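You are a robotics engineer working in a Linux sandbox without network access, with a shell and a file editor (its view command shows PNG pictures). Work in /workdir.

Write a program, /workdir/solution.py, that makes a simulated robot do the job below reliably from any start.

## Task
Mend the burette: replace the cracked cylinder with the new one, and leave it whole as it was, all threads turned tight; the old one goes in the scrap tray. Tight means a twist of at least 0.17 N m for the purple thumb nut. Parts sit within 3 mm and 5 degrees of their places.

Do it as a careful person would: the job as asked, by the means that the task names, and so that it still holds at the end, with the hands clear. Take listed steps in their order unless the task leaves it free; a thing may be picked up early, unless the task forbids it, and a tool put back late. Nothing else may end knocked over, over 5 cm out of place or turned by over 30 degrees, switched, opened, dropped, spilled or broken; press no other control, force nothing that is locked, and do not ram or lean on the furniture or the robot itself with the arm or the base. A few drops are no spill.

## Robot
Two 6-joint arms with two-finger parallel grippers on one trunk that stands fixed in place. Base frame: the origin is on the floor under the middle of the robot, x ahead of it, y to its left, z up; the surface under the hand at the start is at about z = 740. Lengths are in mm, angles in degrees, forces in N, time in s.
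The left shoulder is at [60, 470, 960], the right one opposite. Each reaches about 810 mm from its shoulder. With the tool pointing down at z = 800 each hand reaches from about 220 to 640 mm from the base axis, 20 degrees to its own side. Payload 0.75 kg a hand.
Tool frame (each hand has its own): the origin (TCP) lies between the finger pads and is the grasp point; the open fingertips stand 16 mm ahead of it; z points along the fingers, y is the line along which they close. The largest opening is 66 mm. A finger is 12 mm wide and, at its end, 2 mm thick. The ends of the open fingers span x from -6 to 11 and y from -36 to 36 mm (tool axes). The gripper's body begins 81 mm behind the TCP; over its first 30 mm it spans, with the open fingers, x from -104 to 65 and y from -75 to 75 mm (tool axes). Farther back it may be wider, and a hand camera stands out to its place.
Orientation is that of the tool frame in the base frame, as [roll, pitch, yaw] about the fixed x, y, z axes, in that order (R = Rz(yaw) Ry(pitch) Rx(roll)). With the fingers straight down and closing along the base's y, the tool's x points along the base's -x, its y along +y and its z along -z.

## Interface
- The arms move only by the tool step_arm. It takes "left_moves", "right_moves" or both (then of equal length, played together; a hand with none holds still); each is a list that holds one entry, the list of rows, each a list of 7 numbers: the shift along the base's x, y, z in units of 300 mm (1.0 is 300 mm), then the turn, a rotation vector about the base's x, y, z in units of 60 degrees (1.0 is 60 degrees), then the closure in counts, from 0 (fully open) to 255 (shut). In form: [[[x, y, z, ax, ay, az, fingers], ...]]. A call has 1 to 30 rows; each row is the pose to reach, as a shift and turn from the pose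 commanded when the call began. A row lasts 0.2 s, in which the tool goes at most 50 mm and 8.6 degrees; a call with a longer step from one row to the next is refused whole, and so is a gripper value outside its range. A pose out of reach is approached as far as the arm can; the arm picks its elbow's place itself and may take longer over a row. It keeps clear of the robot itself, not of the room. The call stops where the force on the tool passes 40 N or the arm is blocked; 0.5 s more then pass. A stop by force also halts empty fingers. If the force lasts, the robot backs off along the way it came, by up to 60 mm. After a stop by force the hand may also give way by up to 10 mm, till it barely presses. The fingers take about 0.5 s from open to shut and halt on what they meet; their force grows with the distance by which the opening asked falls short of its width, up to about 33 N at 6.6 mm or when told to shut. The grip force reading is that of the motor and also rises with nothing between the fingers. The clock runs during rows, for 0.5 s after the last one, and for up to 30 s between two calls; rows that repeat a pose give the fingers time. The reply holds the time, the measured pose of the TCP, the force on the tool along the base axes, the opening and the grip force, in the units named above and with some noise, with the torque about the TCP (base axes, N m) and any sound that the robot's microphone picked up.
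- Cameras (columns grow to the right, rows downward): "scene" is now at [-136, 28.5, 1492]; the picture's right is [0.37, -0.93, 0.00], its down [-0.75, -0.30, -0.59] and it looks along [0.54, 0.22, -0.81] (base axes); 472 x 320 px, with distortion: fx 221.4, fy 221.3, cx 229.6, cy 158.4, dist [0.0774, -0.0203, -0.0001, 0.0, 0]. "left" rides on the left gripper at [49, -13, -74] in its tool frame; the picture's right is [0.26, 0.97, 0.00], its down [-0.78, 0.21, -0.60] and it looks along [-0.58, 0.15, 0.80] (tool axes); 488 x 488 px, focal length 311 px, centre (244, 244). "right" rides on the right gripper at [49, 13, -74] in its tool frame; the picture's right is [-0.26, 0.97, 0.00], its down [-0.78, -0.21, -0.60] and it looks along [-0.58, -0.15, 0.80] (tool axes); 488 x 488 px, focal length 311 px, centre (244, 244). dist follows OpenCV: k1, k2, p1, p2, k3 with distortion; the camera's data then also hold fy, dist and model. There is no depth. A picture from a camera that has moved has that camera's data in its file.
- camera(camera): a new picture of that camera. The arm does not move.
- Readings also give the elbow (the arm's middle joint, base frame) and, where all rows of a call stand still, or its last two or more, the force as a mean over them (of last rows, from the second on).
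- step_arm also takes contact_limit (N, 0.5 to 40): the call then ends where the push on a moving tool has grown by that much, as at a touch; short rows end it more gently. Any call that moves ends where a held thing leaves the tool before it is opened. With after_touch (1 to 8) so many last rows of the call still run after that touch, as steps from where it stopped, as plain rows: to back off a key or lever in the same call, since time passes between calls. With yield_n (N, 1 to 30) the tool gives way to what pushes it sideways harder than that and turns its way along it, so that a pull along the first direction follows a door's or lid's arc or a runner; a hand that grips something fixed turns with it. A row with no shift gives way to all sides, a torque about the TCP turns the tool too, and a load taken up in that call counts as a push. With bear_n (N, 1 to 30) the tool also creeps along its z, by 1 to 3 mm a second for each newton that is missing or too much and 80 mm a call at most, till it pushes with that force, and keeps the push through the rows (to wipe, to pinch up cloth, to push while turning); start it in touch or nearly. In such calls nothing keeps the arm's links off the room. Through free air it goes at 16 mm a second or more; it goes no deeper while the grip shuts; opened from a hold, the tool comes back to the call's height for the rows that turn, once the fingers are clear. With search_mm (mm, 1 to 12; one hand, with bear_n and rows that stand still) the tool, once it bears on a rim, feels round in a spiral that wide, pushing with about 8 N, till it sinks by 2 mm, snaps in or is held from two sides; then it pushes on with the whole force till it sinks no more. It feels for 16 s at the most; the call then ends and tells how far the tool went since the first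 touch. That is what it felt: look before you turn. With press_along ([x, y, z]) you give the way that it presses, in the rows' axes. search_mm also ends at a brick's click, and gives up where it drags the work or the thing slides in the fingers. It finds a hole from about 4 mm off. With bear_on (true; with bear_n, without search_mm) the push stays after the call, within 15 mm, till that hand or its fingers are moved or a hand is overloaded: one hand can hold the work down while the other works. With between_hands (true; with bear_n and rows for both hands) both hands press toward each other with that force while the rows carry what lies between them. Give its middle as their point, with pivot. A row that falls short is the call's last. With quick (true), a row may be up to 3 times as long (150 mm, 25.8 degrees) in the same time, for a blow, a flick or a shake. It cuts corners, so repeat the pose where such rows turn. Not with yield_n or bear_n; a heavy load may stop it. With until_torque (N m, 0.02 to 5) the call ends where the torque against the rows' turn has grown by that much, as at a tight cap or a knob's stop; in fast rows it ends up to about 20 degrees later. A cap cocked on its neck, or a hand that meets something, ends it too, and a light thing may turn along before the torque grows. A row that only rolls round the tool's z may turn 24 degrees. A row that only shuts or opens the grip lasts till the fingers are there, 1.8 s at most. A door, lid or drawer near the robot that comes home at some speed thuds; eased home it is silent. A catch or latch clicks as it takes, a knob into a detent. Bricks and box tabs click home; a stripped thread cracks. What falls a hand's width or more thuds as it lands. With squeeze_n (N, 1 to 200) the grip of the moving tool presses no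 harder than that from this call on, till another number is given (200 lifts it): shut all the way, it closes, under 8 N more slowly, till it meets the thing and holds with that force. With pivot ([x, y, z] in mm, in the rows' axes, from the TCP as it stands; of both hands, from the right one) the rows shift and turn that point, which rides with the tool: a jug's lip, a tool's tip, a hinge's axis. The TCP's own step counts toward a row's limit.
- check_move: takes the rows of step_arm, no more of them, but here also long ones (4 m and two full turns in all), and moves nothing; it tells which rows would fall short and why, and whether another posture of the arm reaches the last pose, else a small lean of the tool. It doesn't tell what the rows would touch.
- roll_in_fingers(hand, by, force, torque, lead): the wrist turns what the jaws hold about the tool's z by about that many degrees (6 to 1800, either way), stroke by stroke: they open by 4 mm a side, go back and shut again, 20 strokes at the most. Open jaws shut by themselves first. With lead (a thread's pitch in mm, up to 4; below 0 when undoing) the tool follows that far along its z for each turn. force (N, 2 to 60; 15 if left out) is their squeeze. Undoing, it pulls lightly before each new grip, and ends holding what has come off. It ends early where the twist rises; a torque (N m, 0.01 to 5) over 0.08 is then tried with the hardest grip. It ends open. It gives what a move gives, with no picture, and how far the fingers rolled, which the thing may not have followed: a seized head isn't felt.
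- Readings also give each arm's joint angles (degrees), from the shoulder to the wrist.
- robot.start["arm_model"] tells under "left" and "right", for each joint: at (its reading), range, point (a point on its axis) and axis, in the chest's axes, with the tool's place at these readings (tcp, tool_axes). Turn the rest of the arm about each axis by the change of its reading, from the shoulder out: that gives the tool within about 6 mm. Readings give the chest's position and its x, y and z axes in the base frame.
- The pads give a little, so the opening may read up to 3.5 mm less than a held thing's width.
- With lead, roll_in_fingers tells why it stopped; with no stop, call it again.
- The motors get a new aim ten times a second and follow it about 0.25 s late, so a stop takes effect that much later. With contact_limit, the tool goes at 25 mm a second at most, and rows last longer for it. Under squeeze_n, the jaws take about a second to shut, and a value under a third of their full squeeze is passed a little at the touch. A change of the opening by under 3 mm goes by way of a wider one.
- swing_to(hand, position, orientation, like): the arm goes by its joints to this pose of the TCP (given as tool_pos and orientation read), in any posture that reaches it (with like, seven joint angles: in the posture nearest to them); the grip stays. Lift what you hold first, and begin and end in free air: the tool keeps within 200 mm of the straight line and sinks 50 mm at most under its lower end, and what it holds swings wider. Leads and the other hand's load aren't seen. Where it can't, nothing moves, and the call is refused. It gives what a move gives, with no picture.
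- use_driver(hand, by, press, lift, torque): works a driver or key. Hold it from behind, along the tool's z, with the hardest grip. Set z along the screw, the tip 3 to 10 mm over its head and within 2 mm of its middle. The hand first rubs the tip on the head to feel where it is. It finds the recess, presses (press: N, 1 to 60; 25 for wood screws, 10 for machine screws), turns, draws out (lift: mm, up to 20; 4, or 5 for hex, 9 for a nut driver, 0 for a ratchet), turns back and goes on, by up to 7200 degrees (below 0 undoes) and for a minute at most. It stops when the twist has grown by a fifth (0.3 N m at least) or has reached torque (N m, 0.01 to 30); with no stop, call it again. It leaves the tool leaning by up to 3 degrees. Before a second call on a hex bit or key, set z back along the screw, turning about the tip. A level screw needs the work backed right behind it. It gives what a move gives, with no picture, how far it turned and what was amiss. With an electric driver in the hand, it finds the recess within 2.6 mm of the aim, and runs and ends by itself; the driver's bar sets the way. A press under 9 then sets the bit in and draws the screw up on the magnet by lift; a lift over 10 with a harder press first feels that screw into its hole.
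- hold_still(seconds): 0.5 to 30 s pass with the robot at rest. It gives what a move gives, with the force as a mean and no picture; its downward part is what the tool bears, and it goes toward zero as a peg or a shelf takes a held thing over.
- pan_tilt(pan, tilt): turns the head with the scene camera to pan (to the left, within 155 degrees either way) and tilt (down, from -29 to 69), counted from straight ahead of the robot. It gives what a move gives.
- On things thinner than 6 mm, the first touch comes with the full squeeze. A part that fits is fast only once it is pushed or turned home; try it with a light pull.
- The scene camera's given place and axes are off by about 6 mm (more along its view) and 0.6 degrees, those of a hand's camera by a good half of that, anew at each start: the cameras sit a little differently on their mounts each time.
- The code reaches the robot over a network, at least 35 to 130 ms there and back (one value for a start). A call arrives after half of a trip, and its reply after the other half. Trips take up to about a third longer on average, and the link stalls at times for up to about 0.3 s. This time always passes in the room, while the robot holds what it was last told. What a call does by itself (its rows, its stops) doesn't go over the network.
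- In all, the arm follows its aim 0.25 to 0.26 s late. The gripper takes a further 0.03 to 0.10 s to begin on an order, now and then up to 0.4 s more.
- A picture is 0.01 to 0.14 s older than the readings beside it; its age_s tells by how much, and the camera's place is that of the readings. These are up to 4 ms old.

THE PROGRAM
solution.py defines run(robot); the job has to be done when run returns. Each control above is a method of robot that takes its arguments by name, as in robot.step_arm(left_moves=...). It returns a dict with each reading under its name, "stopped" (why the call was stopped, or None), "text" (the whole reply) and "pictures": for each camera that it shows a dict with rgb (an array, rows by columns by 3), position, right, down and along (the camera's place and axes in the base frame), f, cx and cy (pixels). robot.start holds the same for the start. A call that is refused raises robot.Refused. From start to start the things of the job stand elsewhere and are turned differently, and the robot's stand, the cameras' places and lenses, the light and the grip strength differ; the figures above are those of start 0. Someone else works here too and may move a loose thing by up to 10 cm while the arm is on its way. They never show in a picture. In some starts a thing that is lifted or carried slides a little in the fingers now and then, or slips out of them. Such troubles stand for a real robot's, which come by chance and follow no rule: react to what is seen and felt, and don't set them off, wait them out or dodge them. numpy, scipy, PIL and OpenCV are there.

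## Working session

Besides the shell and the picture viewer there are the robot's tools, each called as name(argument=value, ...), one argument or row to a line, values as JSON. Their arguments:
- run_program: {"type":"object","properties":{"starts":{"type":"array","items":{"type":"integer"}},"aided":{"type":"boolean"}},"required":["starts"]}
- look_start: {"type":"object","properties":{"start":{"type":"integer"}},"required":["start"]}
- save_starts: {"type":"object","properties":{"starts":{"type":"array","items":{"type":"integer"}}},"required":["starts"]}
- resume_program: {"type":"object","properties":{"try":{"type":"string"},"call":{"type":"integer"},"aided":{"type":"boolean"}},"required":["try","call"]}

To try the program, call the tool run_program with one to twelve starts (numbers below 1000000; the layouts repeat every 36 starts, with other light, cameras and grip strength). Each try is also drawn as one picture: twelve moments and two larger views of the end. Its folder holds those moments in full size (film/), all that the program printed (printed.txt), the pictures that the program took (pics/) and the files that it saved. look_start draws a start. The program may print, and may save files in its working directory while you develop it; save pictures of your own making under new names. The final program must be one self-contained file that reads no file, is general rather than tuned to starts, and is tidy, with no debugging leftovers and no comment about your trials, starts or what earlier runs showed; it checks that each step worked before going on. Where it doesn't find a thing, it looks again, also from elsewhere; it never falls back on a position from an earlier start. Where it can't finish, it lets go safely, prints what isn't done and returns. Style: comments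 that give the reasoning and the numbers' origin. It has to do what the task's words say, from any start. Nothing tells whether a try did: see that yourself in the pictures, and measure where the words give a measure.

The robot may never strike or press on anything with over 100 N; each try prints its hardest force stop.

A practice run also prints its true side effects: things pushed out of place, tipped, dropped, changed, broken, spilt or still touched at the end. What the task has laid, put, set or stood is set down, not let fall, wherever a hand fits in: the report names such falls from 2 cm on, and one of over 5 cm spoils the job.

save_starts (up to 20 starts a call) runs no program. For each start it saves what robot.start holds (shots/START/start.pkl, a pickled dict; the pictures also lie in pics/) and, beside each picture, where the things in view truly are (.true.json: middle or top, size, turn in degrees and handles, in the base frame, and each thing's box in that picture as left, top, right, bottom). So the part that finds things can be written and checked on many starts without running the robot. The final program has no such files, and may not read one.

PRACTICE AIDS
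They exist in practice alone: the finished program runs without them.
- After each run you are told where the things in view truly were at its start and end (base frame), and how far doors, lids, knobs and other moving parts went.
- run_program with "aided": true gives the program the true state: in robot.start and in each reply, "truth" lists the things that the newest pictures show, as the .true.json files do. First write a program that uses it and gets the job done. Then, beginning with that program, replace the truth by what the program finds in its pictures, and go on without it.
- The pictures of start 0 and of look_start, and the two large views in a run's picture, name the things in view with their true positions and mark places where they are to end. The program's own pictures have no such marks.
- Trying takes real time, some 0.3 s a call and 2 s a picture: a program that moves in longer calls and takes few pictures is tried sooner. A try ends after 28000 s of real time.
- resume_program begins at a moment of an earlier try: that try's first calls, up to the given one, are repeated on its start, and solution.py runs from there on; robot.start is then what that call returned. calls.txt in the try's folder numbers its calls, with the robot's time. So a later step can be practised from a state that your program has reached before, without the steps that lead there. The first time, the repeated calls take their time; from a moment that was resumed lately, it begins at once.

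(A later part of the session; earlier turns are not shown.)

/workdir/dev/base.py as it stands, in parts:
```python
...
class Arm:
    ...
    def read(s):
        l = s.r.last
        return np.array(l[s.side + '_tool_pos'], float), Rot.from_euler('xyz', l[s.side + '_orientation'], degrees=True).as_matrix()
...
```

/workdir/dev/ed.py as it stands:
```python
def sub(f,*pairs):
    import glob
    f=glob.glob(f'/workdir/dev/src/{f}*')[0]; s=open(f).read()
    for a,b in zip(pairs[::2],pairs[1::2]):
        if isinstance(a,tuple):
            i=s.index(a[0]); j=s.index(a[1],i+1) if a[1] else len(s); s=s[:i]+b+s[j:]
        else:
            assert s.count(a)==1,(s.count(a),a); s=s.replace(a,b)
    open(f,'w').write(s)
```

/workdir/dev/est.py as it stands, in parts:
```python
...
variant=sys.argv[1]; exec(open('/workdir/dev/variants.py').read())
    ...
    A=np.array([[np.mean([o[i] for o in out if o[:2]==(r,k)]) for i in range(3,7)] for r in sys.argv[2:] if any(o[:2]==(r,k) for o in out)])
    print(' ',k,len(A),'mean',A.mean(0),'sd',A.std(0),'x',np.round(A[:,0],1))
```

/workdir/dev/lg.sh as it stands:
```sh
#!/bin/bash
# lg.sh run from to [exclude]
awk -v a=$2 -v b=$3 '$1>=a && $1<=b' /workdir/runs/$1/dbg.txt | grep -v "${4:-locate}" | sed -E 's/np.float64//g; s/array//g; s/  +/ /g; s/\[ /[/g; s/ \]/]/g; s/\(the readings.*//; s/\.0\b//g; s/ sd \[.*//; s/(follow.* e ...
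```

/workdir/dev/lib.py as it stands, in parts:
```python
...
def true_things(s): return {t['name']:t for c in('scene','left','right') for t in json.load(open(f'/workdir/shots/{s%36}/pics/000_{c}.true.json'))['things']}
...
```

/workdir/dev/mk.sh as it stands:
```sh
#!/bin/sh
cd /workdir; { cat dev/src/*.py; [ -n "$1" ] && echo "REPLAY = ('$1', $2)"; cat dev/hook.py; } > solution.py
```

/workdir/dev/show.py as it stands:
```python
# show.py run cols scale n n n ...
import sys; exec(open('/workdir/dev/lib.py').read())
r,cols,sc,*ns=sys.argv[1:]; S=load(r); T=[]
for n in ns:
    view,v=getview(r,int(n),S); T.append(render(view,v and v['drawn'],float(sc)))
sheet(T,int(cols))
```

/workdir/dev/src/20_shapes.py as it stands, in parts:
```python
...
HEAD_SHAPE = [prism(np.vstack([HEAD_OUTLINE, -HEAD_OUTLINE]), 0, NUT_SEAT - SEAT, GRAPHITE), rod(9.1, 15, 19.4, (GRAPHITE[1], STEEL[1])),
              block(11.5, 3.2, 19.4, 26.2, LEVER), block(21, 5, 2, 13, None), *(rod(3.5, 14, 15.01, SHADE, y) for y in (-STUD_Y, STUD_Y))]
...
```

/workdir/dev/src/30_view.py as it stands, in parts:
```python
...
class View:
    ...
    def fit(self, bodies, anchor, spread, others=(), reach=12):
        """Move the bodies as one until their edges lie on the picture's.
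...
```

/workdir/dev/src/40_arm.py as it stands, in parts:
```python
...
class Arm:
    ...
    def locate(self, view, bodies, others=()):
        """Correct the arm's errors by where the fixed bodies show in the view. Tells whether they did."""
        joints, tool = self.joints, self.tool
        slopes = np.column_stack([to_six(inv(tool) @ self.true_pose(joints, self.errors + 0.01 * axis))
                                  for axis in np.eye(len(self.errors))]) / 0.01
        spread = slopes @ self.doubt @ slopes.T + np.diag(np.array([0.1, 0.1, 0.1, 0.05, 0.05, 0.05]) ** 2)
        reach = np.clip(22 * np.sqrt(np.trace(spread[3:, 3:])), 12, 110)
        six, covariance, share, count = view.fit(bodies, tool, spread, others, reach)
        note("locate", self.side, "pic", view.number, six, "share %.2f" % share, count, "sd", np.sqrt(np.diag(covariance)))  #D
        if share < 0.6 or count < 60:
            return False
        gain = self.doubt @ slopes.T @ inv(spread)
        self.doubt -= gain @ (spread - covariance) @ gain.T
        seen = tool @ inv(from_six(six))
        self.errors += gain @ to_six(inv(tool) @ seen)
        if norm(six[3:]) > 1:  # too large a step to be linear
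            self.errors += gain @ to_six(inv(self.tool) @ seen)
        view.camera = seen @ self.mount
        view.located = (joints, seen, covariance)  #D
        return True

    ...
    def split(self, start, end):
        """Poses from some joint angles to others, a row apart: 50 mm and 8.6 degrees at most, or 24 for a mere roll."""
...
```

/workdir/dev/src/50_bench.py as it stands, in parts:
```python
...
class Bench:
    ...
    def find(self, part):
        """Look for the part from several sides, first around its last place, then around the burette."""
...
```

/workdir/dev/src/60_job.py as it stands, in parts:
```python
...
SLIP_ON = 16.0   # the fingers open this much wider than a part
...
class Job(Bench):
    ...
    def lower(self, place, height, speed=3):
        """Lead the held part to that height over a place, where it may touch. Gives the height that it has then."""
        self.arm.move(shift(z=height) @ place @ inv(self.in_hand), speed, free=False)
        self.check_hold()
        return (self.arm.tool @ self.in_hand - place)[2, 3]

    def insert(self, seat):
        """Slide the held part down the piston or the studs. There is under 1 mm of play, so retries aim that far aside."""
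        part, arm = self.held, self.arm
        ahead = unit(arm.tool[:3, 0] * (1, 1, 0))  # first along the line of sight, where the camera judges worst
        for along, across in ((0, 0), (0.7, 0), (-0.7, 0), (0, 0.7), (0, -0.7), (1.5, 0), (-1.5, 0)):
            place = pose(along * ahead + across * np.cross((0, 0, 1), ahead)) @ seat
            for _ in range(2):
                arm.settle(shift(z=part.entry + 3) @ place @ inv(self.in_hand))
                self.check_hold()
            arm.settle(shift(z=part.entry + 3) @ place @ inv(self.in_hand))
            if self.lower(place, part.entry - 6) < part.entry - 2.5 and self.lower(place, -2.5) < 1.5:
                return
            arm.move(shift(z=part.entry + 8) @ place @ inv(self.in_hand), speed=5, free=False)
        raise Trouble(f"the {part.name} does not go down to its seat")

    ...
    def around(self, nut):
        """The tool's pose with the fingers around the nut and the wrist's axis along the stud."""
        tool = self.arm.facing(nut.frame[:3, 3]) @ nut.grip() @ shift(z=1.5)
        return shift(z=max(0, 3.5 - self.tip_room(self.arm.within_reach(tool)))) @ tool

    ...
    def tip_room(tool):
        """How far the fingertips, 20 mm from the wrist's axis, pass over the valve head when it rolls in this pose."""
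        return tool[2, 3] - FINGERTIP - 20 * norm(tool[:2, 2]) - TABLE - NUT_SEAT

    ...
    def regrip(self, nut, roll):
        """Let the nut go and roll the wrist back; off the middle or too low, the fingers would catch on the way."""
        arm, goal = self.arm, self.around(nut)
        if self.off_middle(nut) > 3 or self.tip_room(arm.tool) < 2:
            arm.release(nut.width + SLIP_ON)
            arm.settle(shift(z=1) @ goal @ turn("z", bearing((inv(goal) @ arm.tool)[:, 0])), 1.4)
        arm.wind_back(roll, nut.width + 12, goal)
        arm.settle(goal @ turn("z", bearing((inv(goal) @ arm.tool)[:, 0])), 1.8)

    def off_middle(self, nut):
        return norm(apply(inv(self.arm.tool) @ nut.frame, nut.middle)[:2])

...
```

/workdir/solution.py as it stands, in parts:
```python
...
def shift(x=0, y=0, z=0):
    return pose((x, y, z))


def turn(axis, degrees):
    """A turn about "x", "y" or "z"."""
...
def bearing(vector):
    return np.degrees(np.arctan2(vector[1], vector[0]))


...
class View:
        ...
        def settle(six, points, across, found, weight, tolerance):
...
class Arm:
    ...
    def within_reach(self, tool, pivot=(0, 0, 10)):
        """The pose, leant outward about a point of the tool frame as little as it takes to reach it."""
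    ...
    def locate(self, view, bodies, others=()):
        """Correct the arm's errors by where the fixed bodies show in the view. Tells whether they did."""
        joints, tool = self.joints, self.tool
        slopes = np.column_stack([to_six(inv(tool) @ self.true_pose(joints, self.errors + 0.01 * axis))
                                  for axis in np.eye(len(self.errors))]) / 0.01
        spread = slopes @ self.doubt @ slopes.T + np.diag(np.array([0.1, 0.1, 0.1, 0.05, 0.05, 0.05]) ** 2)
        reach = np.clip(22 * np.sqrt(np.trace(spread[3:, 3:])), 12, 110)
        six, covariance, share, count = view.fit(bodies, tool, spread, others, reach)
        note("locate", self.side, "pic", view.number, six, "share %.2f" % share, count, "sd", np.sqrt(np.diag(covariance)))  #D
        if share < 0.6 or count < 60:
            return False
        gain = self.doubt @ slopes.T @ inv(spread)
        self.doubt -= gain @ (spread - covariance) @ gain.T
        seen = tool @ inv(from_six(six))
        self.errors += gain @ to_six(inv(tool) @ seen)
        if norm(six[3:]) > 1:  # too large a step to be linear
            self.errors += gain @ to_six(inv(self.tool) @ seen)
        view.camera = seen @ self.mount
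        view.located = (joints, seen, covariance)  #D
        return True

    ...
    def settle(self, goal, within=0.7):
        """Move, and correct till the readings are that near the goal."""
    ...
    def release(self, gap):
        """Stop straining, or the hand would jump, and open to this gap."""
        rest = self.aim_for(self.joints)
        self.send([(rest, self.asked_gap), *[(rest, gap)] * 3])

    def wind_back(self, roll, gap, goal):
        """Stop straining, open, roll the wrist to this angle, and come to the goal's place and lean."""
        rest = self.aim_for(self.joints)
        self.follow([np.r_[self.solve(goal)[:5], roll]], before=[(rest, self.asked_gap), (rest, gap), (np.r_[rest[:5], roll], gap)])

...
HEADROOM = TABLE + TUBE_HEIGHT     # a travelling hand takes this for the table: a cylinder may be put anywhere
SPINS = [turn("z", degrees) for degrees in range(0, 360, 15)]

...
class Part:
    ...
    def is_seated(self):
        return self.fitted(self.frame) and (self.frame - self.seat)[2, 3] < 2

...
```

```bash
cd /workdir; grep -n "put right thumb" runs/026_start2012/dbg.txt | cut -c1-80;  dev/lg.sh 026_start2012 337 420 "follow" 170 | head -56
```

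```text
88:72 150s put right thumb nut 2.6 [360.   165.   740.01]
426:333 585s put right thumb nut 2.22 [503.88  78.18 849.  ]
340 595s locate left pic 102 [-0.1 -0.0 0.4 0.0 0.0 0.0] share 0.9 77
340 595s inhand right thumb nut pic 102 [0.1 0.0 -0.1 -0.0 0.1 0.0] share 0.8 68 at [0.1 -43.3 117.4 0.1 0.0 -45.] []
341 595s locate left pic 103 [-0.1 0.0 0.3 0.0 0.0 0.0] share 0.9 76
341 595s inhand right thumb nut pic 103 [0.0 -0.0 -0.0 -0.0 0.0 0.0] share 0.8 67 at [-0.0 -43.1 117.7 0.2 0.0 -44.9] []
349 606s locate left pic 104 [-0.2 -0.0 0.2 0.0 0.0 0.0] share 0.8 80
349 606s inhand right thumb nut pic 104 [0.0 -0.0 -0.1 0.0 0.1 -0.] share 0.8 68 at [-0.5 -43.4 110.6 -0.0 0.1 -44.9] []
351 608s locate left pic 105 [-0.1 0.0 0.1 0.0 0.0 0.0] share 0.9 82
351 608s inhand right thumb nut pic 105 [0.0 -0.0 -0.0 0.0 0.0 -0.] share 0.8 68 at [-0.5 -43.5 110.6 -0.1 0.0 -44.9] []
356 615s locate left pic 106 [-0.2 0.1 -0.0 0.0 0.0 0.0] share 0.9 85
356 615s inhand right thumb nut pic 106 [-0.0 0.0 0.1 0.0 -0.2 -0.0] share 0.8 68 at [-0.0 -43.3 117.1 -0.1 -0.4 -44.9] []
357 615s locate left pic 107 [-0.1 0.0 -0.0 0. 0.0 0.0] share 0.9 83
357 615s inhand right thumb nut pic 107 [0.0 -0.0 -0.0 0.0 -0.1 -0.] share 0.8 68 at [-0.1 -43.3 117.1 -0.2 -0.6 -44.8] []
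359 617s locate left pic 108 [-0.1 -0.0 -0.1 0.0 0.0 0.0] share 0.9 84
359 617s inhand right thumb nut pic 108 [-0.0 0.0 0.1 -0.0 -0.0 0.] share 0.8 68 at [0.3 -43.7 115.3 -0.1 -0.6 -44.8] []
364 623s locate left pic 109 [0.2 -0.0 0.0 0.0 0.0 0.0] share 0.9 76
364 623s inhand right thumb nut pic 109 [-0.0 0.0 0.0 -0.0 -0.0 0.] share 0.8 68 at [1.0 -44.6 117.8 -0.0 -0.1 -44.9] []
365 623s locate left pic 110 [-0.0 -0. -0.1 0. 0.0 0.0] share 0.9 78
365 623s inhand right thumb nut pic 110 [0.0 -0.0 -0.0 -0.0 0.0 0.0] share 0.8 68 at [0.9 -44.5 117.8 -0.0 -0.1 -44.9] []
367 626s locate left pic 111 [-0.0 0.0 0.0 -0.0 0. -0.] share 0.9 78
367 626s inhand right thumb nut pic 111 [0.1 -0.0 -0.2 -0.0 2.2 0.0] share 0.8 66 at [0.2 -44.2 115.2 0.9 1.7 -44.8] []
370 629s locate left pic 112 [-0.1 -0.0 -0.0 -0. 0. -0.] share 0.8 72
370 629s inhand right thumb nut pic 112 [0.1 -0.0 -0.1 -0.0 0.3 0.0] share 0.8 67 at [-0.2 -44.2 117.1 0.1 0.2 -44.9] []
371 629s locate left pic 113 [-0.0 -0.0 -0.0 -0. 0. 0.] share 0.8 72
371 629s inhand right thumb nut pic 113 [-0.0 0. 0.0 -0.0 -0.0 0.0] share 0.8 66 at [-0.2 -44.2 117.1 0.1 0.1 -44.9] []
373 632s locate left pic 114 [0. 0.1 0. -0.0 0.0 -0.] share 0.8 72
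373 632s inhand right thumb nut pic 114 [0.1 -0.0 -0.2 -0.1 3.8 0.0] share 0.8 65 at [-0.3 -44.0 114.4 1.6 3.3 -44.8] []
377 636s locate left pic 115 [-0.2 -0.2 -0.2 0.0 0.0 0.0] share 0.9 96
377 636s inhand right thumb nut pic 115 [0.0 0.0 -0.1 -0.1 0.2 0.0] share 0.8 68 at [0.2 -43.0 117.1 0.0 0.1 -45.0] []
378 636s locate left pic 116 [0.0 -0.0 -0.0 0.0 0.0 -0.0] share 0.9 87
378 636s inhand right thumb nut pic 116 [-0.0 0.0 0.0 -0.0 0. 0.0] share 0.8 67 at [0.3 -43.1 117.0 0.1 0.1 -45.0] []
380 639s locate left pic 117 [0.0 0.3 -0. -0.0 0.0 0.] share 0.7 74
380 639s inhand right thumb nut pic 117 [0.1 -0.1 -0.1 -0.0 1.5 0.0] share 0.8 68 at [-0.2 -43.5 114.5 0.5 1.2 -45.] []
387 648s locate left pic 118 [0.3 -0.0 -0.0 -0. 0.0 -0.0] share 0.9 91
387 648s inhand right thumb nut pic 118 [0.0 0.0 -0.1 -0.0 0.1 0.0] share 0.8 70 at [-0.4 -43.0 118.2 0.2 -0.0 -45.0] []
390 651s locate left pic 119 [0.0 -0.0 -0.0 0.0 0.0 -0.0] share 0.9 88
390 651s inhand right thumb nut pic 119 [0.0 -0. -0.0 0.0 0.0 -0.] share 0.8 70 at [-0.7 -42.3 117.8 0.0 0.0 -45.] []
392 654s locate left pic 120 [-0.1 0.0 -0.0 0.0 -0.0 0.] share 0.9 88
392 654s inhand right thumb nut pic 120 [0.1 -0.0 -0.1 -0.0 -0.0 0.0] share 0.8 69 at [-1.5 -42.9 110.2 -0.0 -0.0 -44.8] []
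394 656s locate left pic 121 [-0.0 0.0 -0.0 0.0 0. -0.0] share 0.9 88
394 656s inhand right thumb nut pic 121 [0.0 -0.0 -0.1 -0.0 0.3 -0.] share 0.8 71 at [-1.7 -42.9 110.4 0.0 0.1 -45.0] []
397 659s locate left pic 122 [0.2 0.0 -0.0 0.0 0.0 -0.0] share 0.9 62
397 659s measure right thumb nut pic 122 [-1.1 0.6 0.8 -0. -0. 0.] share 1.0 110 [-1.1 -43.3 109.8 0. -0. -45.] []
400 663s locate left pic 123 [-0.5 0.1 0.0 -0. -0.0 0.0] share 0.9 50
400 663s nut pic 123 [-0.1 0.1 0.0 -0.1 -0.2 0.] share 1.0 106 height 6.9 []
405 669s locate left pic 124 [-0.1 0.1 -0.5 -0.0 -0.0 0.0] share 0.9 100
405 669s nut pic 124 [-0.2 0.1 -1.1 -0.3 -0.4 0.] share 0.9 121 height 5.8 []
407 676s run tool [-0.6 -43.1 126.1] tilt [4.6 -4.0] q6 -159.0 gap 24.2 18.7 [-4.5, 5.3, 4.2] [-0.36, -0.13, 0.0]
408 676s locate left pic 125 [-0.0 0.2 0.4 -0.1 0.0 -0.1] share 0.9 178
408 676s nut pic 125 [-0.3 0.4 1.1 -0.8 -0.1 0.] share 0.7 52 height 7.0 []
410 685s run tool [-0.5 -42.8 123.8] tilt [4.7 -4.1] q6 -158.7 gap 23.6 15.1 [12.8, -12.4, 10.8] [0.13, 0.29, 0.0]
411 685s locate left pic 126 [-0.5 -0.0 -0.0 -0.0 0.0 -0.2] share 0.9 177
411 685s nut pic 126 [-0.2 0.5 -0.8 -1.0 0.0 -0.] share 0.7 50 height 6.1 []
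413 695s run tool [-1.1 -43.1 124.5] tilt [4.4 -3.8] q6 -159.0 gap 23.6 13 [-14, 14.2, 0.1] [-0.16, -0.27, 0.0]
414 695s locate left pic 127 [0.2 0.2 -0.0 -0.0 0.0 0.0] share 0.9 189
414 695s nut pic 127 [-0.3 0.4 -0.7 -0.8 -0.0 -0.] share 0.7 51 height 5.4 []
418 707s run tool [-0.8 -42.8 122.9] tilt [4.3 -4.0] q6 -158.5 gap 23.6 17.1 [-7, 7.1, 1.1] [-0.18, 0.1, 0.0]
```

```bash
cd /workdir; dev/lg.sh 026_start2012 333 337 xx 170; python3 dev/show.py 026_start2012 3 1.3 101 102 105
```

```text
333 585s put right thumb nut 2.2 [503.8 78.1 849.]
334 589s follow left [502.4 79.8 895.8] err [0.4 -0.1 6.2] F [-6.9, 5.7, -0.2] gap 23.5 
335 589s locate left pic 101 [-0.3 -0.8 0.4 -0.1 0.0 0.0] share 0.9 73
335 589s inhand right thumb nut pic 101 [0.1 0.0 -0.2 0.0 0.2 -0.0] share 0.8 69 at [0.7 -43.2 137.3 -0.3 -0.5 -45.0] []
336 591s follow left [503.1 79.3 876.3] err [1.0 -0.4 0.0] F [8.2, -6.4, 0.5] gap 23.5 
337 592s follow left [502.5 80.0 875.3] err [0.3 0.1 -1.0] F [8.5, -5.9, -1.6] gap 23.5 
```

View /workdir/dev/m.png

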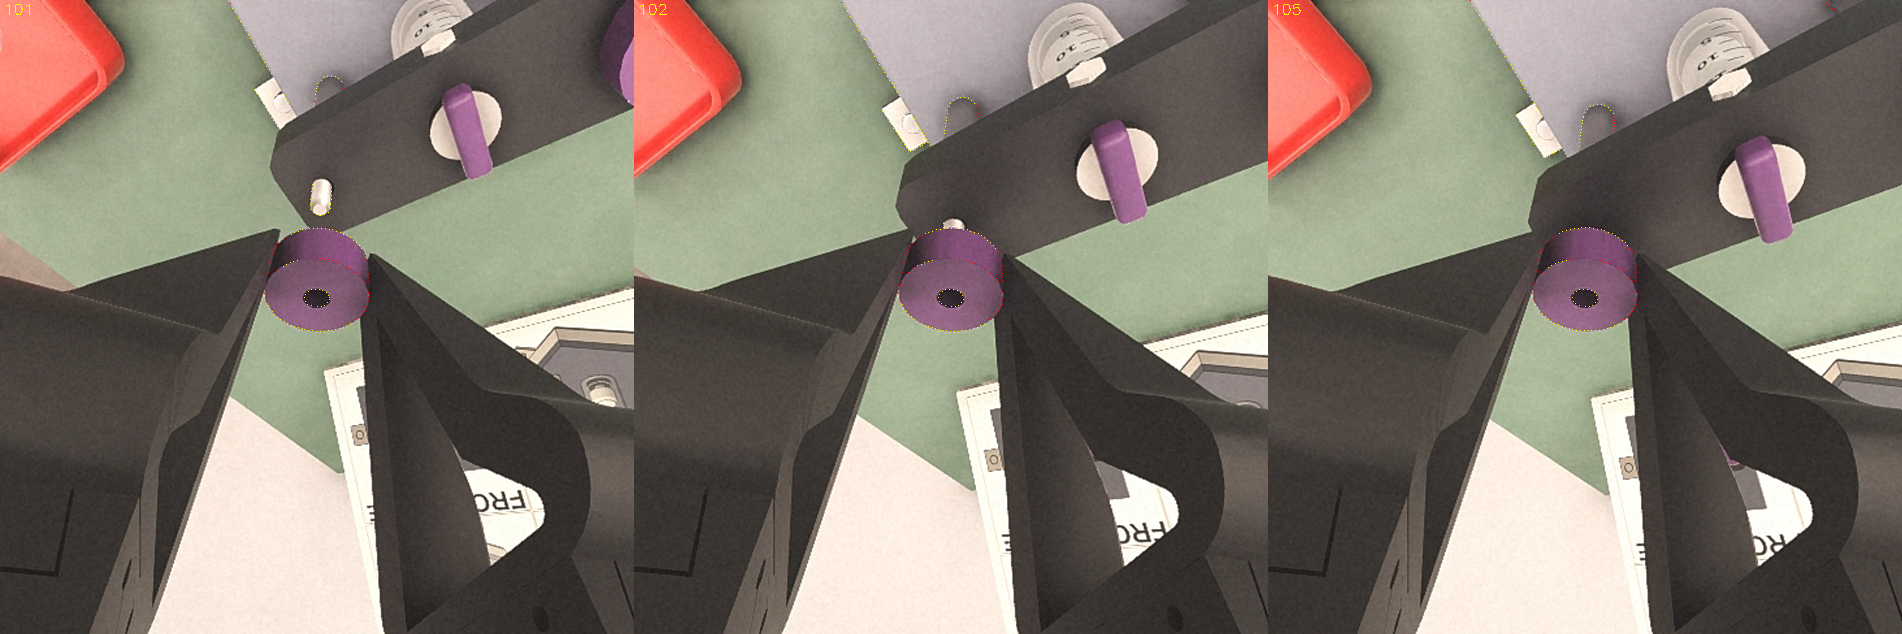

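```bash
cd /workdir; export OMP_NUM_THREADS=1 OPENBLAS_NUM_THREADS=1; time (ls -d runs/026_* | xargs -n1 basename | xargs -P2 -n1 python3 dev/rec.py 2>&1 | grep -v "Trying\|mended\|Giving" | tr '\n' ' '); ls -d runs/025_* runs/026_* | xargs -n1 basename | grep -v "025_start100[59]" | tr '\n' ' ' > dev/rs.txt
cat > dev/variants.py <<'E'
import inspect,textwrap
opts=dict((o.split('=')+['1'])[:2] for o in variant.split(','))
def patch(cls,name,a,b,file):
    s=open(glob.glob(f'/workdir/dev/src/{file}*')[0]).read(); i=s.index(f'    def {name}('); j=s.find('\n    def ',i+5)
    s=textwrap.dedent(_P.get((cls,name)) or s[i:j]); assert a in s,a; s=_P[cls,name]=s.replace(a,b); G={}; exec(s,globals(),G); setattr(cls,name,G[name])
_P={}
if 'H' in opts: HEAD_SHAPE[:]=HEAD_SHAPE[:4]
if 'W' in opts:
    w=opts['W']; patch(Arm,'locate','view.fit(bodies, tool, spread, others, reach)',f'view.fit(bodies, tool, spread*{w}, others, reach); covariance=covariance/{w}','40')
if 'N' in opts: patch(Arm,'locate','count < 60',f'count < {opts["N"]}','40')
if 'S' in opts: patch(Arm,'locate','[0.1, 0.1, 0.1, 0.05, 0.05, 0.05]',f'[0.1, 0.1, 0.1, 0.05, 0.05, 0.05])*{opts["S"]}**2*np.array([0.1, 0.1, 0.1, 0.05, 0.05, 0.05])*np.array([1]*6','40')
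E
RS=$(cat dev/rs.txt); echo A W=0.25 | xargs -P2 -n1 sh -c "python3 dev/est.py \$0 $RS"
```

```text
026_start1005 109 114 026_start1004 108 111 026_start1009 111 116 026_start1010 111 116 026_start2012 129 132 026_start2013 121 126 026_start2015 110 115 026_start2014 121 126 026_start2016 104 107 026_start2017 113 118 026_start2019 108 111 026_start2018 110 115 A misses 352
  l 22 mean [ 0.08 -0.07  0.19  0.56] sd [0.29 0.1  0.23 0.23] x [ 0.1  0.1  0.3 -0.  -0.2  0.1  0.7 -0.2 -0.6  0.  -0.2 -0.1  0.3 -0.1  0.5  0.1  0.1  0.6  0.2  0.4 -0.3  0. ]
  r 22 mean [-0.02  0.03  0.15  0.38] sd [0.55 0.22 0.58 0.14] x [ 0.2  0.3  0.5  0.6 -0.   0.  -0.   0.2  0.4  0.3 -0.4 -0.5 -0.4  0.2 -1.9 -0.7  0.3 -0.5  0.2 -0.2  0.3  0.6]
  v 22 mean [0.03 0.48 0.56 0.21] sd [0.33 0.34 0.34 0.12] x [ 0.1  0.3  0.7 -0.1 -0.6  0.1 -0.4 -0.2  0.3 -0.   0.3 -0.3 -0.1  0.2 -0.   0.3 -0.5  0.3  0.3  0.2 -0.5  0.2]
  n 22 mean [0.   0.17 0.32 0.31] sd [0.16 0.25 0.49 0.24] x [-0.3 -0.2  0.1 -0.1 -0.2  0.2  0.2 -0.2 -0.1  0.1 -0.1  0.   0.1  0.3  0.3 -0.   0.  -0.1 -0.2 -0.1  0.   0.1]
W=0.25 misses 358
  l 22 mean [ 0.18 -0.05  0.18  0.61] sd [0.25 0.09 0.25 0.24] x [ 0.2  0.2  0.4  0.2  0.   0.3  0.5  0.  -0.7  0.2 -0.   0.1  0.2  0.1  0.5  0.4  0.2  0.5  0.3  0.4 -0.1  0.2]
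  r 22 mean [0.15 0.05 0.03 0.4 ] sd [0.36 0.17 0.44 0.16] x [ 0.2  0.5  0.5  0.5  0.4  0.2  0.3  0.2  0.3  0.4  0.1 -0.1 -0.5  0.3 -0.5 -0.3  0.6 -0.4  0.2 -0.4  0.4  0.6]
  v 22 mean [0.13 0.53 0.47 0.23] sd [0.34 0.24 0.28 0.13] x [ 0.2  0.4  0.7 -0.1 -0.6  0.1  0.2 -0.2  0.4 -0.   0.3 -0.2  0.   0.2 -0.2  0.4  0.6  0.6  0.3  0.4 -0.5  0.2]
  n 22 mean [-0.04  0.15  0.37  0.31] sd [0.17 0.23 0.47 0.24] x [-0.4 -0.2  0.1 -0.1 -0.2  0.2  0.2 -0.2 -0.3  0.1 -0.1 -0.   0.  -0.1  0.3 -0.1 -0.  -0.1 -0.2 -0.1 -0.1  0.1]
real	3m16.802s
user	6m8.137s
sys	0m5.454s
```

```bash
cd /workdir; export OMP_NUM_THREADS=1 OPENBLAS_NUM_THREADS=1; sed -i "s/'x',np.round(A\[:,0\],1))/'min',A.min(0)[:3],'max',A.max(0)[:3])/" dev/est.py; RS=$(cat dev/rs.txt); echo W=0.1 W=0.2,N=40 | xargs -P2 -n1 sh -c "python3 dev/est.py \$0 $RS"
```

```text
W=0.2,N=40 misses 295
  l 22 mean [ 0.19 -0.04  0.18  0.62] sd [0.25 0.09 0.25 0.23] min [-0.68 -0.21 -0.27] max [0.55 0.17 0.56]
  r 22 mean [0.15 0.02 0.05 0.4 ] sd [0.33 0.12 0.41 0.15] min [-0.47 -0.16 -0.62] max [0.61 0.33 0.92]
  v 22 mean [0.12 0.53 0.47 0.24] sd [0.33 0.23 0.27 0.13] min [-0.64  0.04  0.14] max [0.68 0.8  1.1 ]
  n 22 mean [-0.03  0.15  0.38  0.31] sd [0.18 0.23 0.48 0.24] min [-0.44 -0.31 -1.27] max [0.35 0.54 1.27]
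W=0.1 misses 382
  l 22 mean [ 0.21 -0.01  0.16  0.63] sd [0.23 0.08 0.24 0.22] min [-0.59 -0.17 -0.22] max [0.5  0.17 0.51]
  r 22 mean [0.19 0.03 0.02 0.4 ] sd [0.35 0.17 0.38 0.15] min [-0.49 -0.19 -0.67] max [0.7  0.53 0.89]
  v 22 mean [0.11 0.54 0.46 0.25] sd [0.34 0.24 0.25 0.13] min [-0.63  0.03 -0.  ] max [0.68 0.86 0.95]
  n 22 mean [-0.04  0.14  0.41  0.31] sd [0.19 0.23 0.49 0.24] min [-0.56 -0.3  -1.27] max [0.35 0.55 1.29]
```

```bash
cd /workdir; python3 - <<'E'
exec(open('/workdir/dev/ed.py').read())
sub('40','''        six, covariance, share, count = view.fit(bodies, tool, spread, others, reach)
''','''        # Points along one edge err alike, so the picture counts a fifth against what is known.
        six, covariance, share, count = view.fit(bodies, tool, spread / 5, others, reach)
''','share < 0.6 or count < 60:','share < 0.6 or count < (40 if reach < 15 else 60):','(spread - covariance)','(spread - 5 * covariance)')
sub('60','self.lower(place, -2.5) < 1.5','self.lower(place, -2.5) < SEATED','max(0, 3.5 - self.tip_room','max(0, 4.5 - self.tip_room',
'''        if self.off_middle(nut) > 3 or self.tip_room(arm.tool) < 2:
            arm.release(nut.width + SLIP_ON)
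            arm.settle(shift(z=1) @ goal @ turn("z", bearing((inv(goal) @ arm.tool)[:, 0])), 1.4)
        arm.wind_back(roll, nut.width + 12, goal)
        arm.settle(goal @ turn("z", bearing((inv(goal) @ arm.tool)[:, 0])), 1.8)
''','''
        def unrolled(tool):
            return tool @ turn("z", bearing((inv(tool) @ arm.tool)[:, 0]))

        if self.off_middle(nut) > 3 or self.tip_room(arm.tool) < 4:
            arm.release(nut.width + SLIP_ON)
            arm.settle(unrolled(shift(z=max(0, 7 - self.tip_room(arm.within_reach(goal)))) @ goal), 1.6)
        arm.wind_back(roll, nut.width + 12, goal)
        arm.settle(unrolled(goal), 1.8)
''')
sub('50','(self.frame - self.seat)[2, 3] < 2','(self.frame - self.seat)[2, 3] < SEATED','''SPINS = [''','''SEATED = 2.2                       # a part that is seen less high than this over its seat is on it; the task allows 3
SPINS = [''')
E
sed -i 's/unrolled(/as_rolled(/g' dev/src/60_job.py; dev/mk.sh; python3 -c "import ast;ast.parse(open('/workdir/solution.py').read())"; python3 - <<'E'
exec(open('/workdir/dev/lib.py').read())
for s in range(36):
    t=true_things(s); print(s,[int(x) for x in t['valve head']['centre'][:2]],end='; ')
E
```

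```text
0 [450, 170]; 1 [450, 20]; 2 [500, 170]; 3 [450, 120]; 4 [450, 20]; 5 [450, 120]; 6 [450, 170]; 7 [450, 120]; 8 [450, 170]; 9 [450, -80]; 10 [450, 120]; 11 [500, 120]; 12 [500, 170]; 13 [450, 170]; 14 [450, 170]; 15 [450, 70]; 16 [450, 70]; 17 [450, 120]; 18 [500, 170]; 19 [450, 20]; 20 [450, 120]; 21 [450, 170]; 22 [450, 120]; 23 [450, 170]; 24 [450, 120]; 25 [450, 20]; 26 [450, 20]; 27 [500, 170]; 28 [450, 170]; 29 [450, 220]; 30 [450, 170]; 31 [450, 120]; 32 [500, 120]; 33 [450, 20]; 34 [450, 120]; 35 [450, 20]; 
```

run_program(
  starts=[3611,3632,3647,3668,3609,3615,3616,3619,3625,3626,3612,3629],
)

```text
start 3611: the program ran to its end; ended at 754 s after 451 calls; force stops 0; side effects: none; picture: runs/027_start3611/film.png
truly, at the start (base frame, mm): new cylinder middle [597.0, 154.0, 770.0], turned 169.0 degrees; valve head middle [500.0, 120.0, 841.0], turned -90.0 degrees; purple thumb nut middle [500.0, 164.0, 850.0], turned -90.0 degrees; purple thumb nut middle [500.0, 76.0, 850.0], turned -90.0 degrees; cracked cylinder middle [500.0, 120.0, 798.0], turned -90.0 degrees; scrap top [596.0, -113.0, 744.0], turned 84.0 degrees
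truly, at the end (base frame, mm): new cylinder middle [500.0, 120.0, 798.0], turned -89.0 degrees; valve head middle [500.0, 120.0, 841.0], turned -90.0 degrees; purple thumb nut middle [500.0, 164.0, 850.0], turned 91.0 degrees; purple thumb nut middle [500.0, 76.0, 850.0], turned 99.0 degrees; cracked cylinder middle [593.0, -113.0, 774.0], turned -104.0 degrees; scrap top [596.0, -113.0, 744.0], turned 84.0 degrees; folded purple works t-shirt middle [507.0, 605.0, 769.0], turned -89.0 degrees; folded purple works t-shirt middle [502.0, 607.0, 749.0], turned -91.0 degrees
Trying again: the left arm was stopped: stopped in row 9 (left hand): the held thing left the tool; the commanded pose is now the measured one.
The burette is mended.

start 3632: the program ran to its end; ended at 714 s after 436 calls; force stops 0; side effects: none; picture: runs/027_start3632/film.png
truly, at the start (base frame, mm): new cylinder middle [558.0, 235.0, 770.0], turned 141.0 degrees; valve head middle [500.0, 120.0, 841.0], turned -90.0 degrees; purple thumb nut middle [500.0, 164.0, 850.0], turned -90.0 degrees; purple thumb nut middle [500.0, 76.0, 850.0], turned -90.0 degrees; cracked cylinder middle [500.0, 120.0, 798.0], turned -90.0 degrees; scrap top [400.0, -60.0, 744.0], turned -90.0 degrees; scrap tray middle [400.0, -60.0, 754.0], turned -90.0 degrees
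truly, at the end (base frame, mm): new cylinder middle [500.0, 120.0, 798.0], turned -92.0 degrees; valve head middle [500.0, 120.0, 841.0], turned -91.0 degrees; purple thumb nut middle [500.0, 164.0, 850.0], turned 88.0 degrees; purple thumb nut middle [500.0, 76.0, 850.0], turned 154.0 degrees; cracked cylinder middle [401.0, -61.0, 774.0], turned -60.0 degrees; scrap top [400.0, -60.0, 744.0], turned -90.0 degrees; folded purple works t-shirt middle [507.0, 605.0, 769.0], turned -89.0 degrees; folded purple works t-shirt middle [502.0, 607.0, 749.0], turned -91.0 degrees
The burette is mended.

start 3647: the program ran to its end; ended at 876 s after 508 calls; force stops 0; side effects: none; picture: runs/027_start3647/film.png
truly, at the start (base frame, mm): new cylinder middle [597.0, 154.0, 770.0], turned 169.0 degrees; valve head middle [500.0, 120.0, 841.0], turned -90.0 degrees; purple thumb nut middle [500.0, 164.0, 850.0], turned -90.0 degrees; purple thumb nut middle [500.0, 76.0, 850.0], turned -90.0 degrees; cracked cylinder middle [500.0, 120.0, 798.0], turned -90.0 degrees; scrap top [596.0, -113.0, 744.0], turned 84.0 degrees; scrap tray middle [596.0, -113.0, 754.0], turned 84.0 degrees
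truly, at the end (base frame, mm): new cylinder middle [500.0, 120.0, 798.0], turned -90.0 degrees; valve head middle [500.0, 120.0, 841.0], turned -91.0 degrees; purple thumb nut middle [500.0, 164.0, 850.0], turned 79.0 degrees; purple thumb nut middle [500.0, 76.0, 850.0], turned 122.0 degrees; cracked cylinder middle [598.0, -116.0, 774.0], turned -136.0 degrees; scrap top [596.0, -113.0, 744.0], turned 84.0 degrees; folded purple works t-shirt middle [507.0, 605.0, 769.0], turned -89.0 degrees; folded purple works t-shirt middle [502.0, 607.0, 749.0], turned -91.0 degrees
The burette is mended.

start 3668: the program ran to its end; ended at 662 s after 385 calls; force stops 0; side effects: none; picture: runs/027_start3668/film.png
truly, at the start (base frame, mm): new cylinder middle [558.0, 235.0, 770.0], turned 141.0 degrees; valve head middle [500.0, 120.0, 841.0], turned -90.0 degrees; purple thumb nut middle [500.0, 164.0, 850.0], turned -90.0 degrees; purple thumb nut middle [500.0, 76.0, 850.0], turned -90.0 degrees; cracked cylinder middle [500.0, 120.0, 798.0], turned -90.0 degrees; scrap top [400.0, -60.0, 744.0], turned -90.0 degrees; scrap tray middle [400.0, -60.0, 754.0], turned -90.0 degrees
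truly, at the end (base frame, mm): new cylinder middle [500.0, 120.0, 798.0], turned -91.0 degrees; valve head middle [500.0, 120.0, 841.0], turned -91.0 degrees; purple thumb nut middle [500.0, 164.0, 850.0], turned 97.0 degrees; purple thumb nut middle [500.0, 76.0, 850.0], turned 157.0 degrees; cracked cylinder middle [399.0, -61.0, 774.0], turned -60.0 degrees; scrap top [400.0, -60.0, 744.0], turned -90.0 degrees; folded purple works t-shirt middle [507.0, 605.0, 769.0], turned -89.0 degrees; folded purple works t-shirt middle [502.0, 607.0, 749.0], turned -91.0 degrees
The burette is mended.

start 3609: the program ran to its end; ended at 739 s after 449 calls; force stops 0; side effects: none; picture: runs/027_start3609/film.png
truly, at the start (base frame, mm): new cylinder middle [557.0, -146.0, 770.0], turned 6.0 degrees; valve head middle [450.0, -80.0, 841.0], turned -90.0 degrees; purple thumb nut middle [450.0, -36.0, 850.0], turned -90.0 degrees; purple thumb nut middle [450.0, -124.0, 850.0], turned -90.0 degrees; cracked cylinder middle [450.0, -80.0, 798.0], turned -90.0 degrees; scrap top [350.0, -260.0, 744.0], turned -90.0 degrees; scrap tray middle [350.0, -260.0, 754.0], turned -90.0 degrees; folded purple works t-shirt middle [457.0, 405.0, 769.0], turned -89.0 degrees; folded purple works t-shirt middle [452.0, 407.0, 749.0], turned -91.0 degrees
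truly, at the end (base frame, mm): new cylinder middle [450.0, -80.0, 798.0], turned -90.0 degrees; valve head middle [450.0, -80.0, 841.0], turned -91.0 degrees; purple thumb nut middle [450.0, -36.0, 850.0], turned 92.0 degrees; purple thumb nut middle [450.0, -124.0, 850.0], turned 98.0 degrees; cracked cylinder middle [352.0, -259.0, 774.0], turned -135.0 degrees; scrap top [351.0, -260.0, 744.0], turned -90.0 degrees; folded purple works t-shirt middle [457.0, 405.0, 769.0], turned -89.0 degrees; folded purple works t-shirt middle [452.0, 407.0, 749.0], turned -91.0 degrees; scrap tray middle [351.0, -260.0, 754.0], turned -90.0 degrees
Trying again: the right arm was stopped: stopped in row 14 (right hand): the held thing left the tool; the commanded pose is now the measured one.
The burette is mended.

start 3615: the program ran to its end; ended at 803 s after 495 calls; force stops 0; side effects: none; picture: runs/027_start3615/film.png
truly, at the start (base frame, mm): new cylinder middle [536.0, -98.0, 770.0], turned -139.0 degrees; valve head middle [450.0, 70.0, 841.0], turned -90.0 degrees; purple thumb nut middle [450.0, 114.0, 850.0], turned -90.0 degrees; purple thumb nut middle [450.0, 26.0, 850.0], turned -90.0 degrees; cracked cylinder middle [450.0, 70.0, 798.0], turned -90.0 degrees; scrap top [377.0, -55.0, 744.0], turned -43.0 degrees; scrap tray middle [377.0, -55.0, 754.0], turned -43.0 degrees
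truly, at the end (base frame, mm): new cylinder middle [450.0, 70.0, 798.0], turned -91.0 degrees; valve head middle [450.0, 69.0, 841.0], turned -90.0 degrees; purple thumb nut middle [450.0, 114.0, 850.0], turned 95.0 degrees; purple thumb nut middle [450.0, 26.0, 850.0], turned 100.0 degrees; cracked cylinder middle [379.0, -57.0, 774.0], turned -58.0 degrees; scrap top [377.0, -55.0, 744.0], turned -43.0 degrees; folded purple works t-shirt middle [457.0, 555.0, 769.0], turned -89.0 degrees; folded purple works t-shirt middle [452.0, 557.0, 749.0], turned -91.0 degrees
The burette is mended.

start 3616: the program ran to its end; ended at 216 s after 120 calls; force stops 3, the hardest at 40 N; side effects: none; picture: runs/027_start3616/film.png
truly, at the start (base frame, mm): new cylinder middle [431.0, -48.0, 770.0], turned 137.0 degrees; valve head middle [450.0, 70.0, 841.0], turned -90.0 degrees; purple thumb nut middle [450.0, 114.0, 850.0], turned -90.0 degrees; purple thumb nut middle [450.0, 26.0, 850.0], turned -90.0 degrees; cracked cylinder middle [450.0, 70.0, 798.0], turned -90.0 degrees; scrap top [529.0, -112.0, 744.0], turned -97.0 degrees; scrap tray middle [529.0, -112.0, 754.0], turned -97.0 degrees
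truly, at the end (base frame, mm): new cylinder middle [431.0, -48.0, 770.0], turned 137.0 degrees; valve head middle [450.0, 70.0, 842.0], turned -89.0 degrees; purple thumb nut middle [450.0, 114.0, 850.0], turned -90.0 degrees; purple thumb nut middle [450.0, 26.0, 856.0], turned 161.0 degrees; cracked cylinder middle [450.0, 70.0, 798.0], turned -90.0 degrees; scrap top [529.0, -112.0, 744.0], turned -97.0 degrees; folded purple works t-shirt middle [457.0, 555.0, 769.0], turned -89.0 degrees; folded purple works t-shirt middle [452.0, 557.0, 749.0], turned -91.0 degrees
Trying again: the left arm was stopped: stopped in row 6 (left hand): the force on the tool passed its limit at 40 N (the readings are from after the stop); the commanded pose is now the measured one.
Trying again: the left arm was stopped: stopped in row 5 (left hand): the force on the tool passed its limit at 40 N (the readings are from after the stop); the commanded pose is now the measured one.
Trying again: the right thumb nut is not between the fingers.
Trying again: the left arm was stopped: stopped in row 6 (left hand): the held thing left the tool; the commanded pose is now the measured one.
Trying again: the right thumb nut is not between the fingers.
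Trying again: the left arm was stopped: stopped in row 5 (left hand): the held thing left the tool; the commanded pose is now the measured one.
Trying again: the right thumb nut is not between the fingers.
Trying again: the left arm was stopped: stopped in row 4 (left hand): the force on the tool passed its limit at 40 N (the readings are from after the stop); the commanded pose is now the measured one.
Giving up: the right thumb nut is not between the fingers. Not done: take off the right thumb nut; take off the left thumb nut; take off the valve head; put the cracked cylinder in the scrap tray; fit the new cylinder; turn its scale to the front; put the valve head back; put the left thumb nut back and tighten it; put the right thumb nut back and tighten it.

start 3619: the program ran to its end; ended at 799 s after 488 calls; force stops 0; side effects: none; picture: runs/027_start3619/film.png
truly, at the start (base frame, mm): new cylinder middle [478.0, -234.0, 770.0], turned 153.0 degrees; valve head middle [450.0, 20.0, 841.0], turned -90.0 degrees; purple thumb nut middle [450.0, 64.0, 850.0], turned -90.0 degrees; purple thumb nut middle [450.0, -24.0, 850.0], turned -90.0 degrees; cracked cylinder middle [450.0, 20.0, 798.0], turned -90.0 degrees; scrap top [480.0, -134.0, 744.0], turned 71.0 degrees; scrap tray middle [480.0, -134.0, 754.0], turned 71.0 degrees
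truly, at the end (base frame, mm): new cylinder middle [450.0, 20.0, 798.0], turned -91.0 degrees; valve head middle [450.0, 20.0, 841.0], turned -90.0 degrees; purple thumb nut middle [450.0, 64.0, 850.0], turned 89.0 degrees; purple thumb nut middle [450.0, -24.0, 850.0], turned 108.0 degrees; cracked cylinder middle [480.0, -133.0, 774.0], turned -120.0 degrees; scrap top [480.0, -134.0, 744.0], turned 71.0 degrees; folded purple works t-shirt middle [457.0, 505.0, 769.0], turned -89.0 degrees; folded purple works t-shirt middle [452.0, 507.0, 749.0], turned -91.0 degrees; scrap tray middle [480.0, -134.0, 754.0], turned 71.0 degrees
The burette is mended.

start 3625: the program ran to its end; ended at 740 s after 442 calls; force stops 0; side effects: none; picture: runs/027_start3625/film.png
truly, at the start (base frame, mm): new cylinder middle [559.0, -136.0, 770.0], turned 12.0 degrees; valve head middle [450.0, 20.0, 841.0], turned -90.0 degrees; purple thumb nut middle [450.0, 64.0, 850.0], turned -90.0 degrees; purple thumb nut middle [450.0, -24.0, 850.0], turned -90.0 degrees; cracked cylinder middle [450.0, 20.0, 798.0], turned -90.0 degrees; scrap top [350.0, -160.0, 744.0], turned -90.0 degrees; scrap tray middle [350.0, -160.0, 754.0], turned -90.0 degrees; folded purple works t-shirt middle [457.0, 505.0, 769.0], turned -89.0 degrees; folded purple works t-shirt middle [452.0, 507.0, 749.0], turned -91.0 degrees; burette leaflet middle [740.0, -26.0, 873.0], turned -100.0 degrees
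truly, at the end (base frame, mm): new cylinder middle [450.0, 20.0, 798.0], turned -90.0 degrees; valve head middle [450.0, 20.0, 841.0], turned -91.0 degrees; purple thumb nut middle [450.0, 64.0, 850.0], turned 74.0 degrees; purple thumb nut middle [450.0, -24.0, 850.0], turned 154.0 degrees; cracked cylinder middle [351.0, -159.0, 774.0], turned -120.0 degrees; scrap top [350.0, -160.0, 744.0], turned -90.0 degrees; folded purple works t-shirt middle [457.0, 505.0, 769.0], turned -89.0 degrees; folded purple works t-shirt middle [452.0, 507.0, 749.0], turned -91.0 degrees; scrap tray middle [350.0, -160.0, 754.0], turned -90.0 degrees
The burette is mended.

start 3626: the program ran to its end; ended at 747 s after 450 calls; force stops 0; side effects: none; picture: runs/027_start3626/film.png
truly, at the start (base frame, mm): new cylinder middle [400.0, 142.0, 770.0], turned 99.0 degrees; valve head middle [450.0, 20.0, 841.0], turned -90.0 degrees; purple thumb nut middle [450.0, 64.0, 850.0], turned -90.0 degrees; purple thumb nut middle [450.0, -24.0, 850.0], turned -90.0 degrees; cracked cylinder middle [450.0, 20.0, 798.0], turned -90.0 degrees; scrap top [392.0, -113.0, 744.0], turned 160.0 degrees; scrap tray middle [392.0, -113.0, 754.0], turned 160.0 degrees
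truly, at the end (base frame, mm): new cylinder middle [450.0, 20.0, 798.0], turned -92.0 degrees; valve head middle [450.0, 19.0, 841.0], turned -90.0 degrees; purple thumb nut middle [450.0, 64.0, 850.0], turned 81.0 degrees; purple thumb nut middle [450.0, -24.0, 850.0], turned -165.0 degrees; cracked cylinder middle [394.0, -110.0, 774.0], turned -125.0 degrees; scrap top [392.0, -113.0, 744.0], turned 160.0 degrees; folded purple works t-shirt middle [457.0, 505.0, 769.0], turned -89.0 degrees; folded purple works t-shirt middle [452.0, 507.0, 749.0], turned -91.0 degrees; scrap tray middle [392.0, -113.0, 754.0], turned 160.0 degrees
The burette is mended.

start 3612: the program ran to its end; ended at 776 s after 457 calls; force stops 0; side effects: none; picture: runs/027_start3612/film.png
truly, at the start (base frame, mm): new cylinder middle [558.0, 13.0, 770.0], turned 91.0 degrees; valve head middle [500.0, 170.0, 841.0], turned -90.0 degrees; purple thumb nut middle [500.0, 214.0, 850.0], turned -90.0 degrees; purple thumb nut middle [500.0, 126.0, 850.0], turned -90.0 degrees; cracked cylinder middle [500.0, 170.0, 798.0], turned -90.0 degrees; scrap top [400.0, -10.0, 744.0], turned -90.0 degrees; scrap tray middle [400.0, -10.0, 754.0], turned -90.0 degrees
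truly, at the end (base frame, mm): new cylinder middle [500.0, 169.0, 798.0], turned -90.0 degrees; valve head middle [500.0, 170.0, 841.0], turned -90.0 degrees; purple thumb nut middle [500.0, 214.0, 850.0], turned 81.0 degrees; purple thumb nut middle [500.0, 126.0, 850.0], turned 52.0 degrees; cracked cylinder middle [399.0, -11.0, 774.0], turned -75.0 degrees; scrap top [400.0, -11.0, 744.0], turned -90.0 degrees; folded purple works t-shirt middle [507.0, 655.0, 769.0], turned -89.0 degrees; folded purple works t-shirt middle [502.0, 657.0, 749.0], turned -91.0 degrees
The burette is mended.

start 3629: the program ran to its end; ended at 341 s after 165 calls; force stops 0; side effects: none; picture: runs/027_start3629/film.png
truly, at the start (base frame, mm): new cylinder middle [515.0, 98.0, 770.0], turned -30.0 degrees; valve head middle [450.0, 220.0, 841.0], turned -90.0 degrees; purple thumb nut middle [450.0, 264.0, 850.0], turned -90.0 degrees; purple thumb nut middle [450.0, 176.0, 850.0], turned -90.0 degrees; cracked cylinder middle [450.0, 220.0, 798.0], turned -90.0 degrees; scrap top [417.0, 34.0, 744.0], turned -2.0 degrees; scrap tray middle [417.0, 34.0, 754.0], turned -2.0 degrees
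truly, at the end (base frame, mm): new cylinder middle [642.0, 36.0, 755.0], turned 160.0 degrees; valve head middle [317.0, 381.0, 753.0], turned -90.0 degrees; purple thumb nut middle [438.0, 366.0, 747.0], turned -138.0 degrees; purple thumb nut middle [304.0, 231.0, 747.0], turned 132.0 degrees; cracked cylinder middle [417.0, 32.0, 774.0], turned -62.0 degrees; scrap top [417.0, 34.0, 744.0], turned -2.0 degrees; folded purple works t-shirt middle [457.0, 705.0, 769.0], turned -89.0 degrees; folded purple works t-shirt middle [452.0, 707.0, 749.0], turned -91.0 degrees
Trying again: the left arm was stopped: stopped in row 15 (left hand): the held thing left the tool; the commanded pose is now the measured one.
Trying again: no grip on the new cylinder is free and in reach.
Trying again: no grip on the new cylinder is free and in reach.
Trying again: no grip on the new cylinder is free and in reach.
Giving up: no grip on the new cylinder is free and in reach. Not done: fit the new cylinder; turn its scale to the front; put the valve head back; put the left thumb nut back and tighten it; put the right thumb nut back and tighten it.
```

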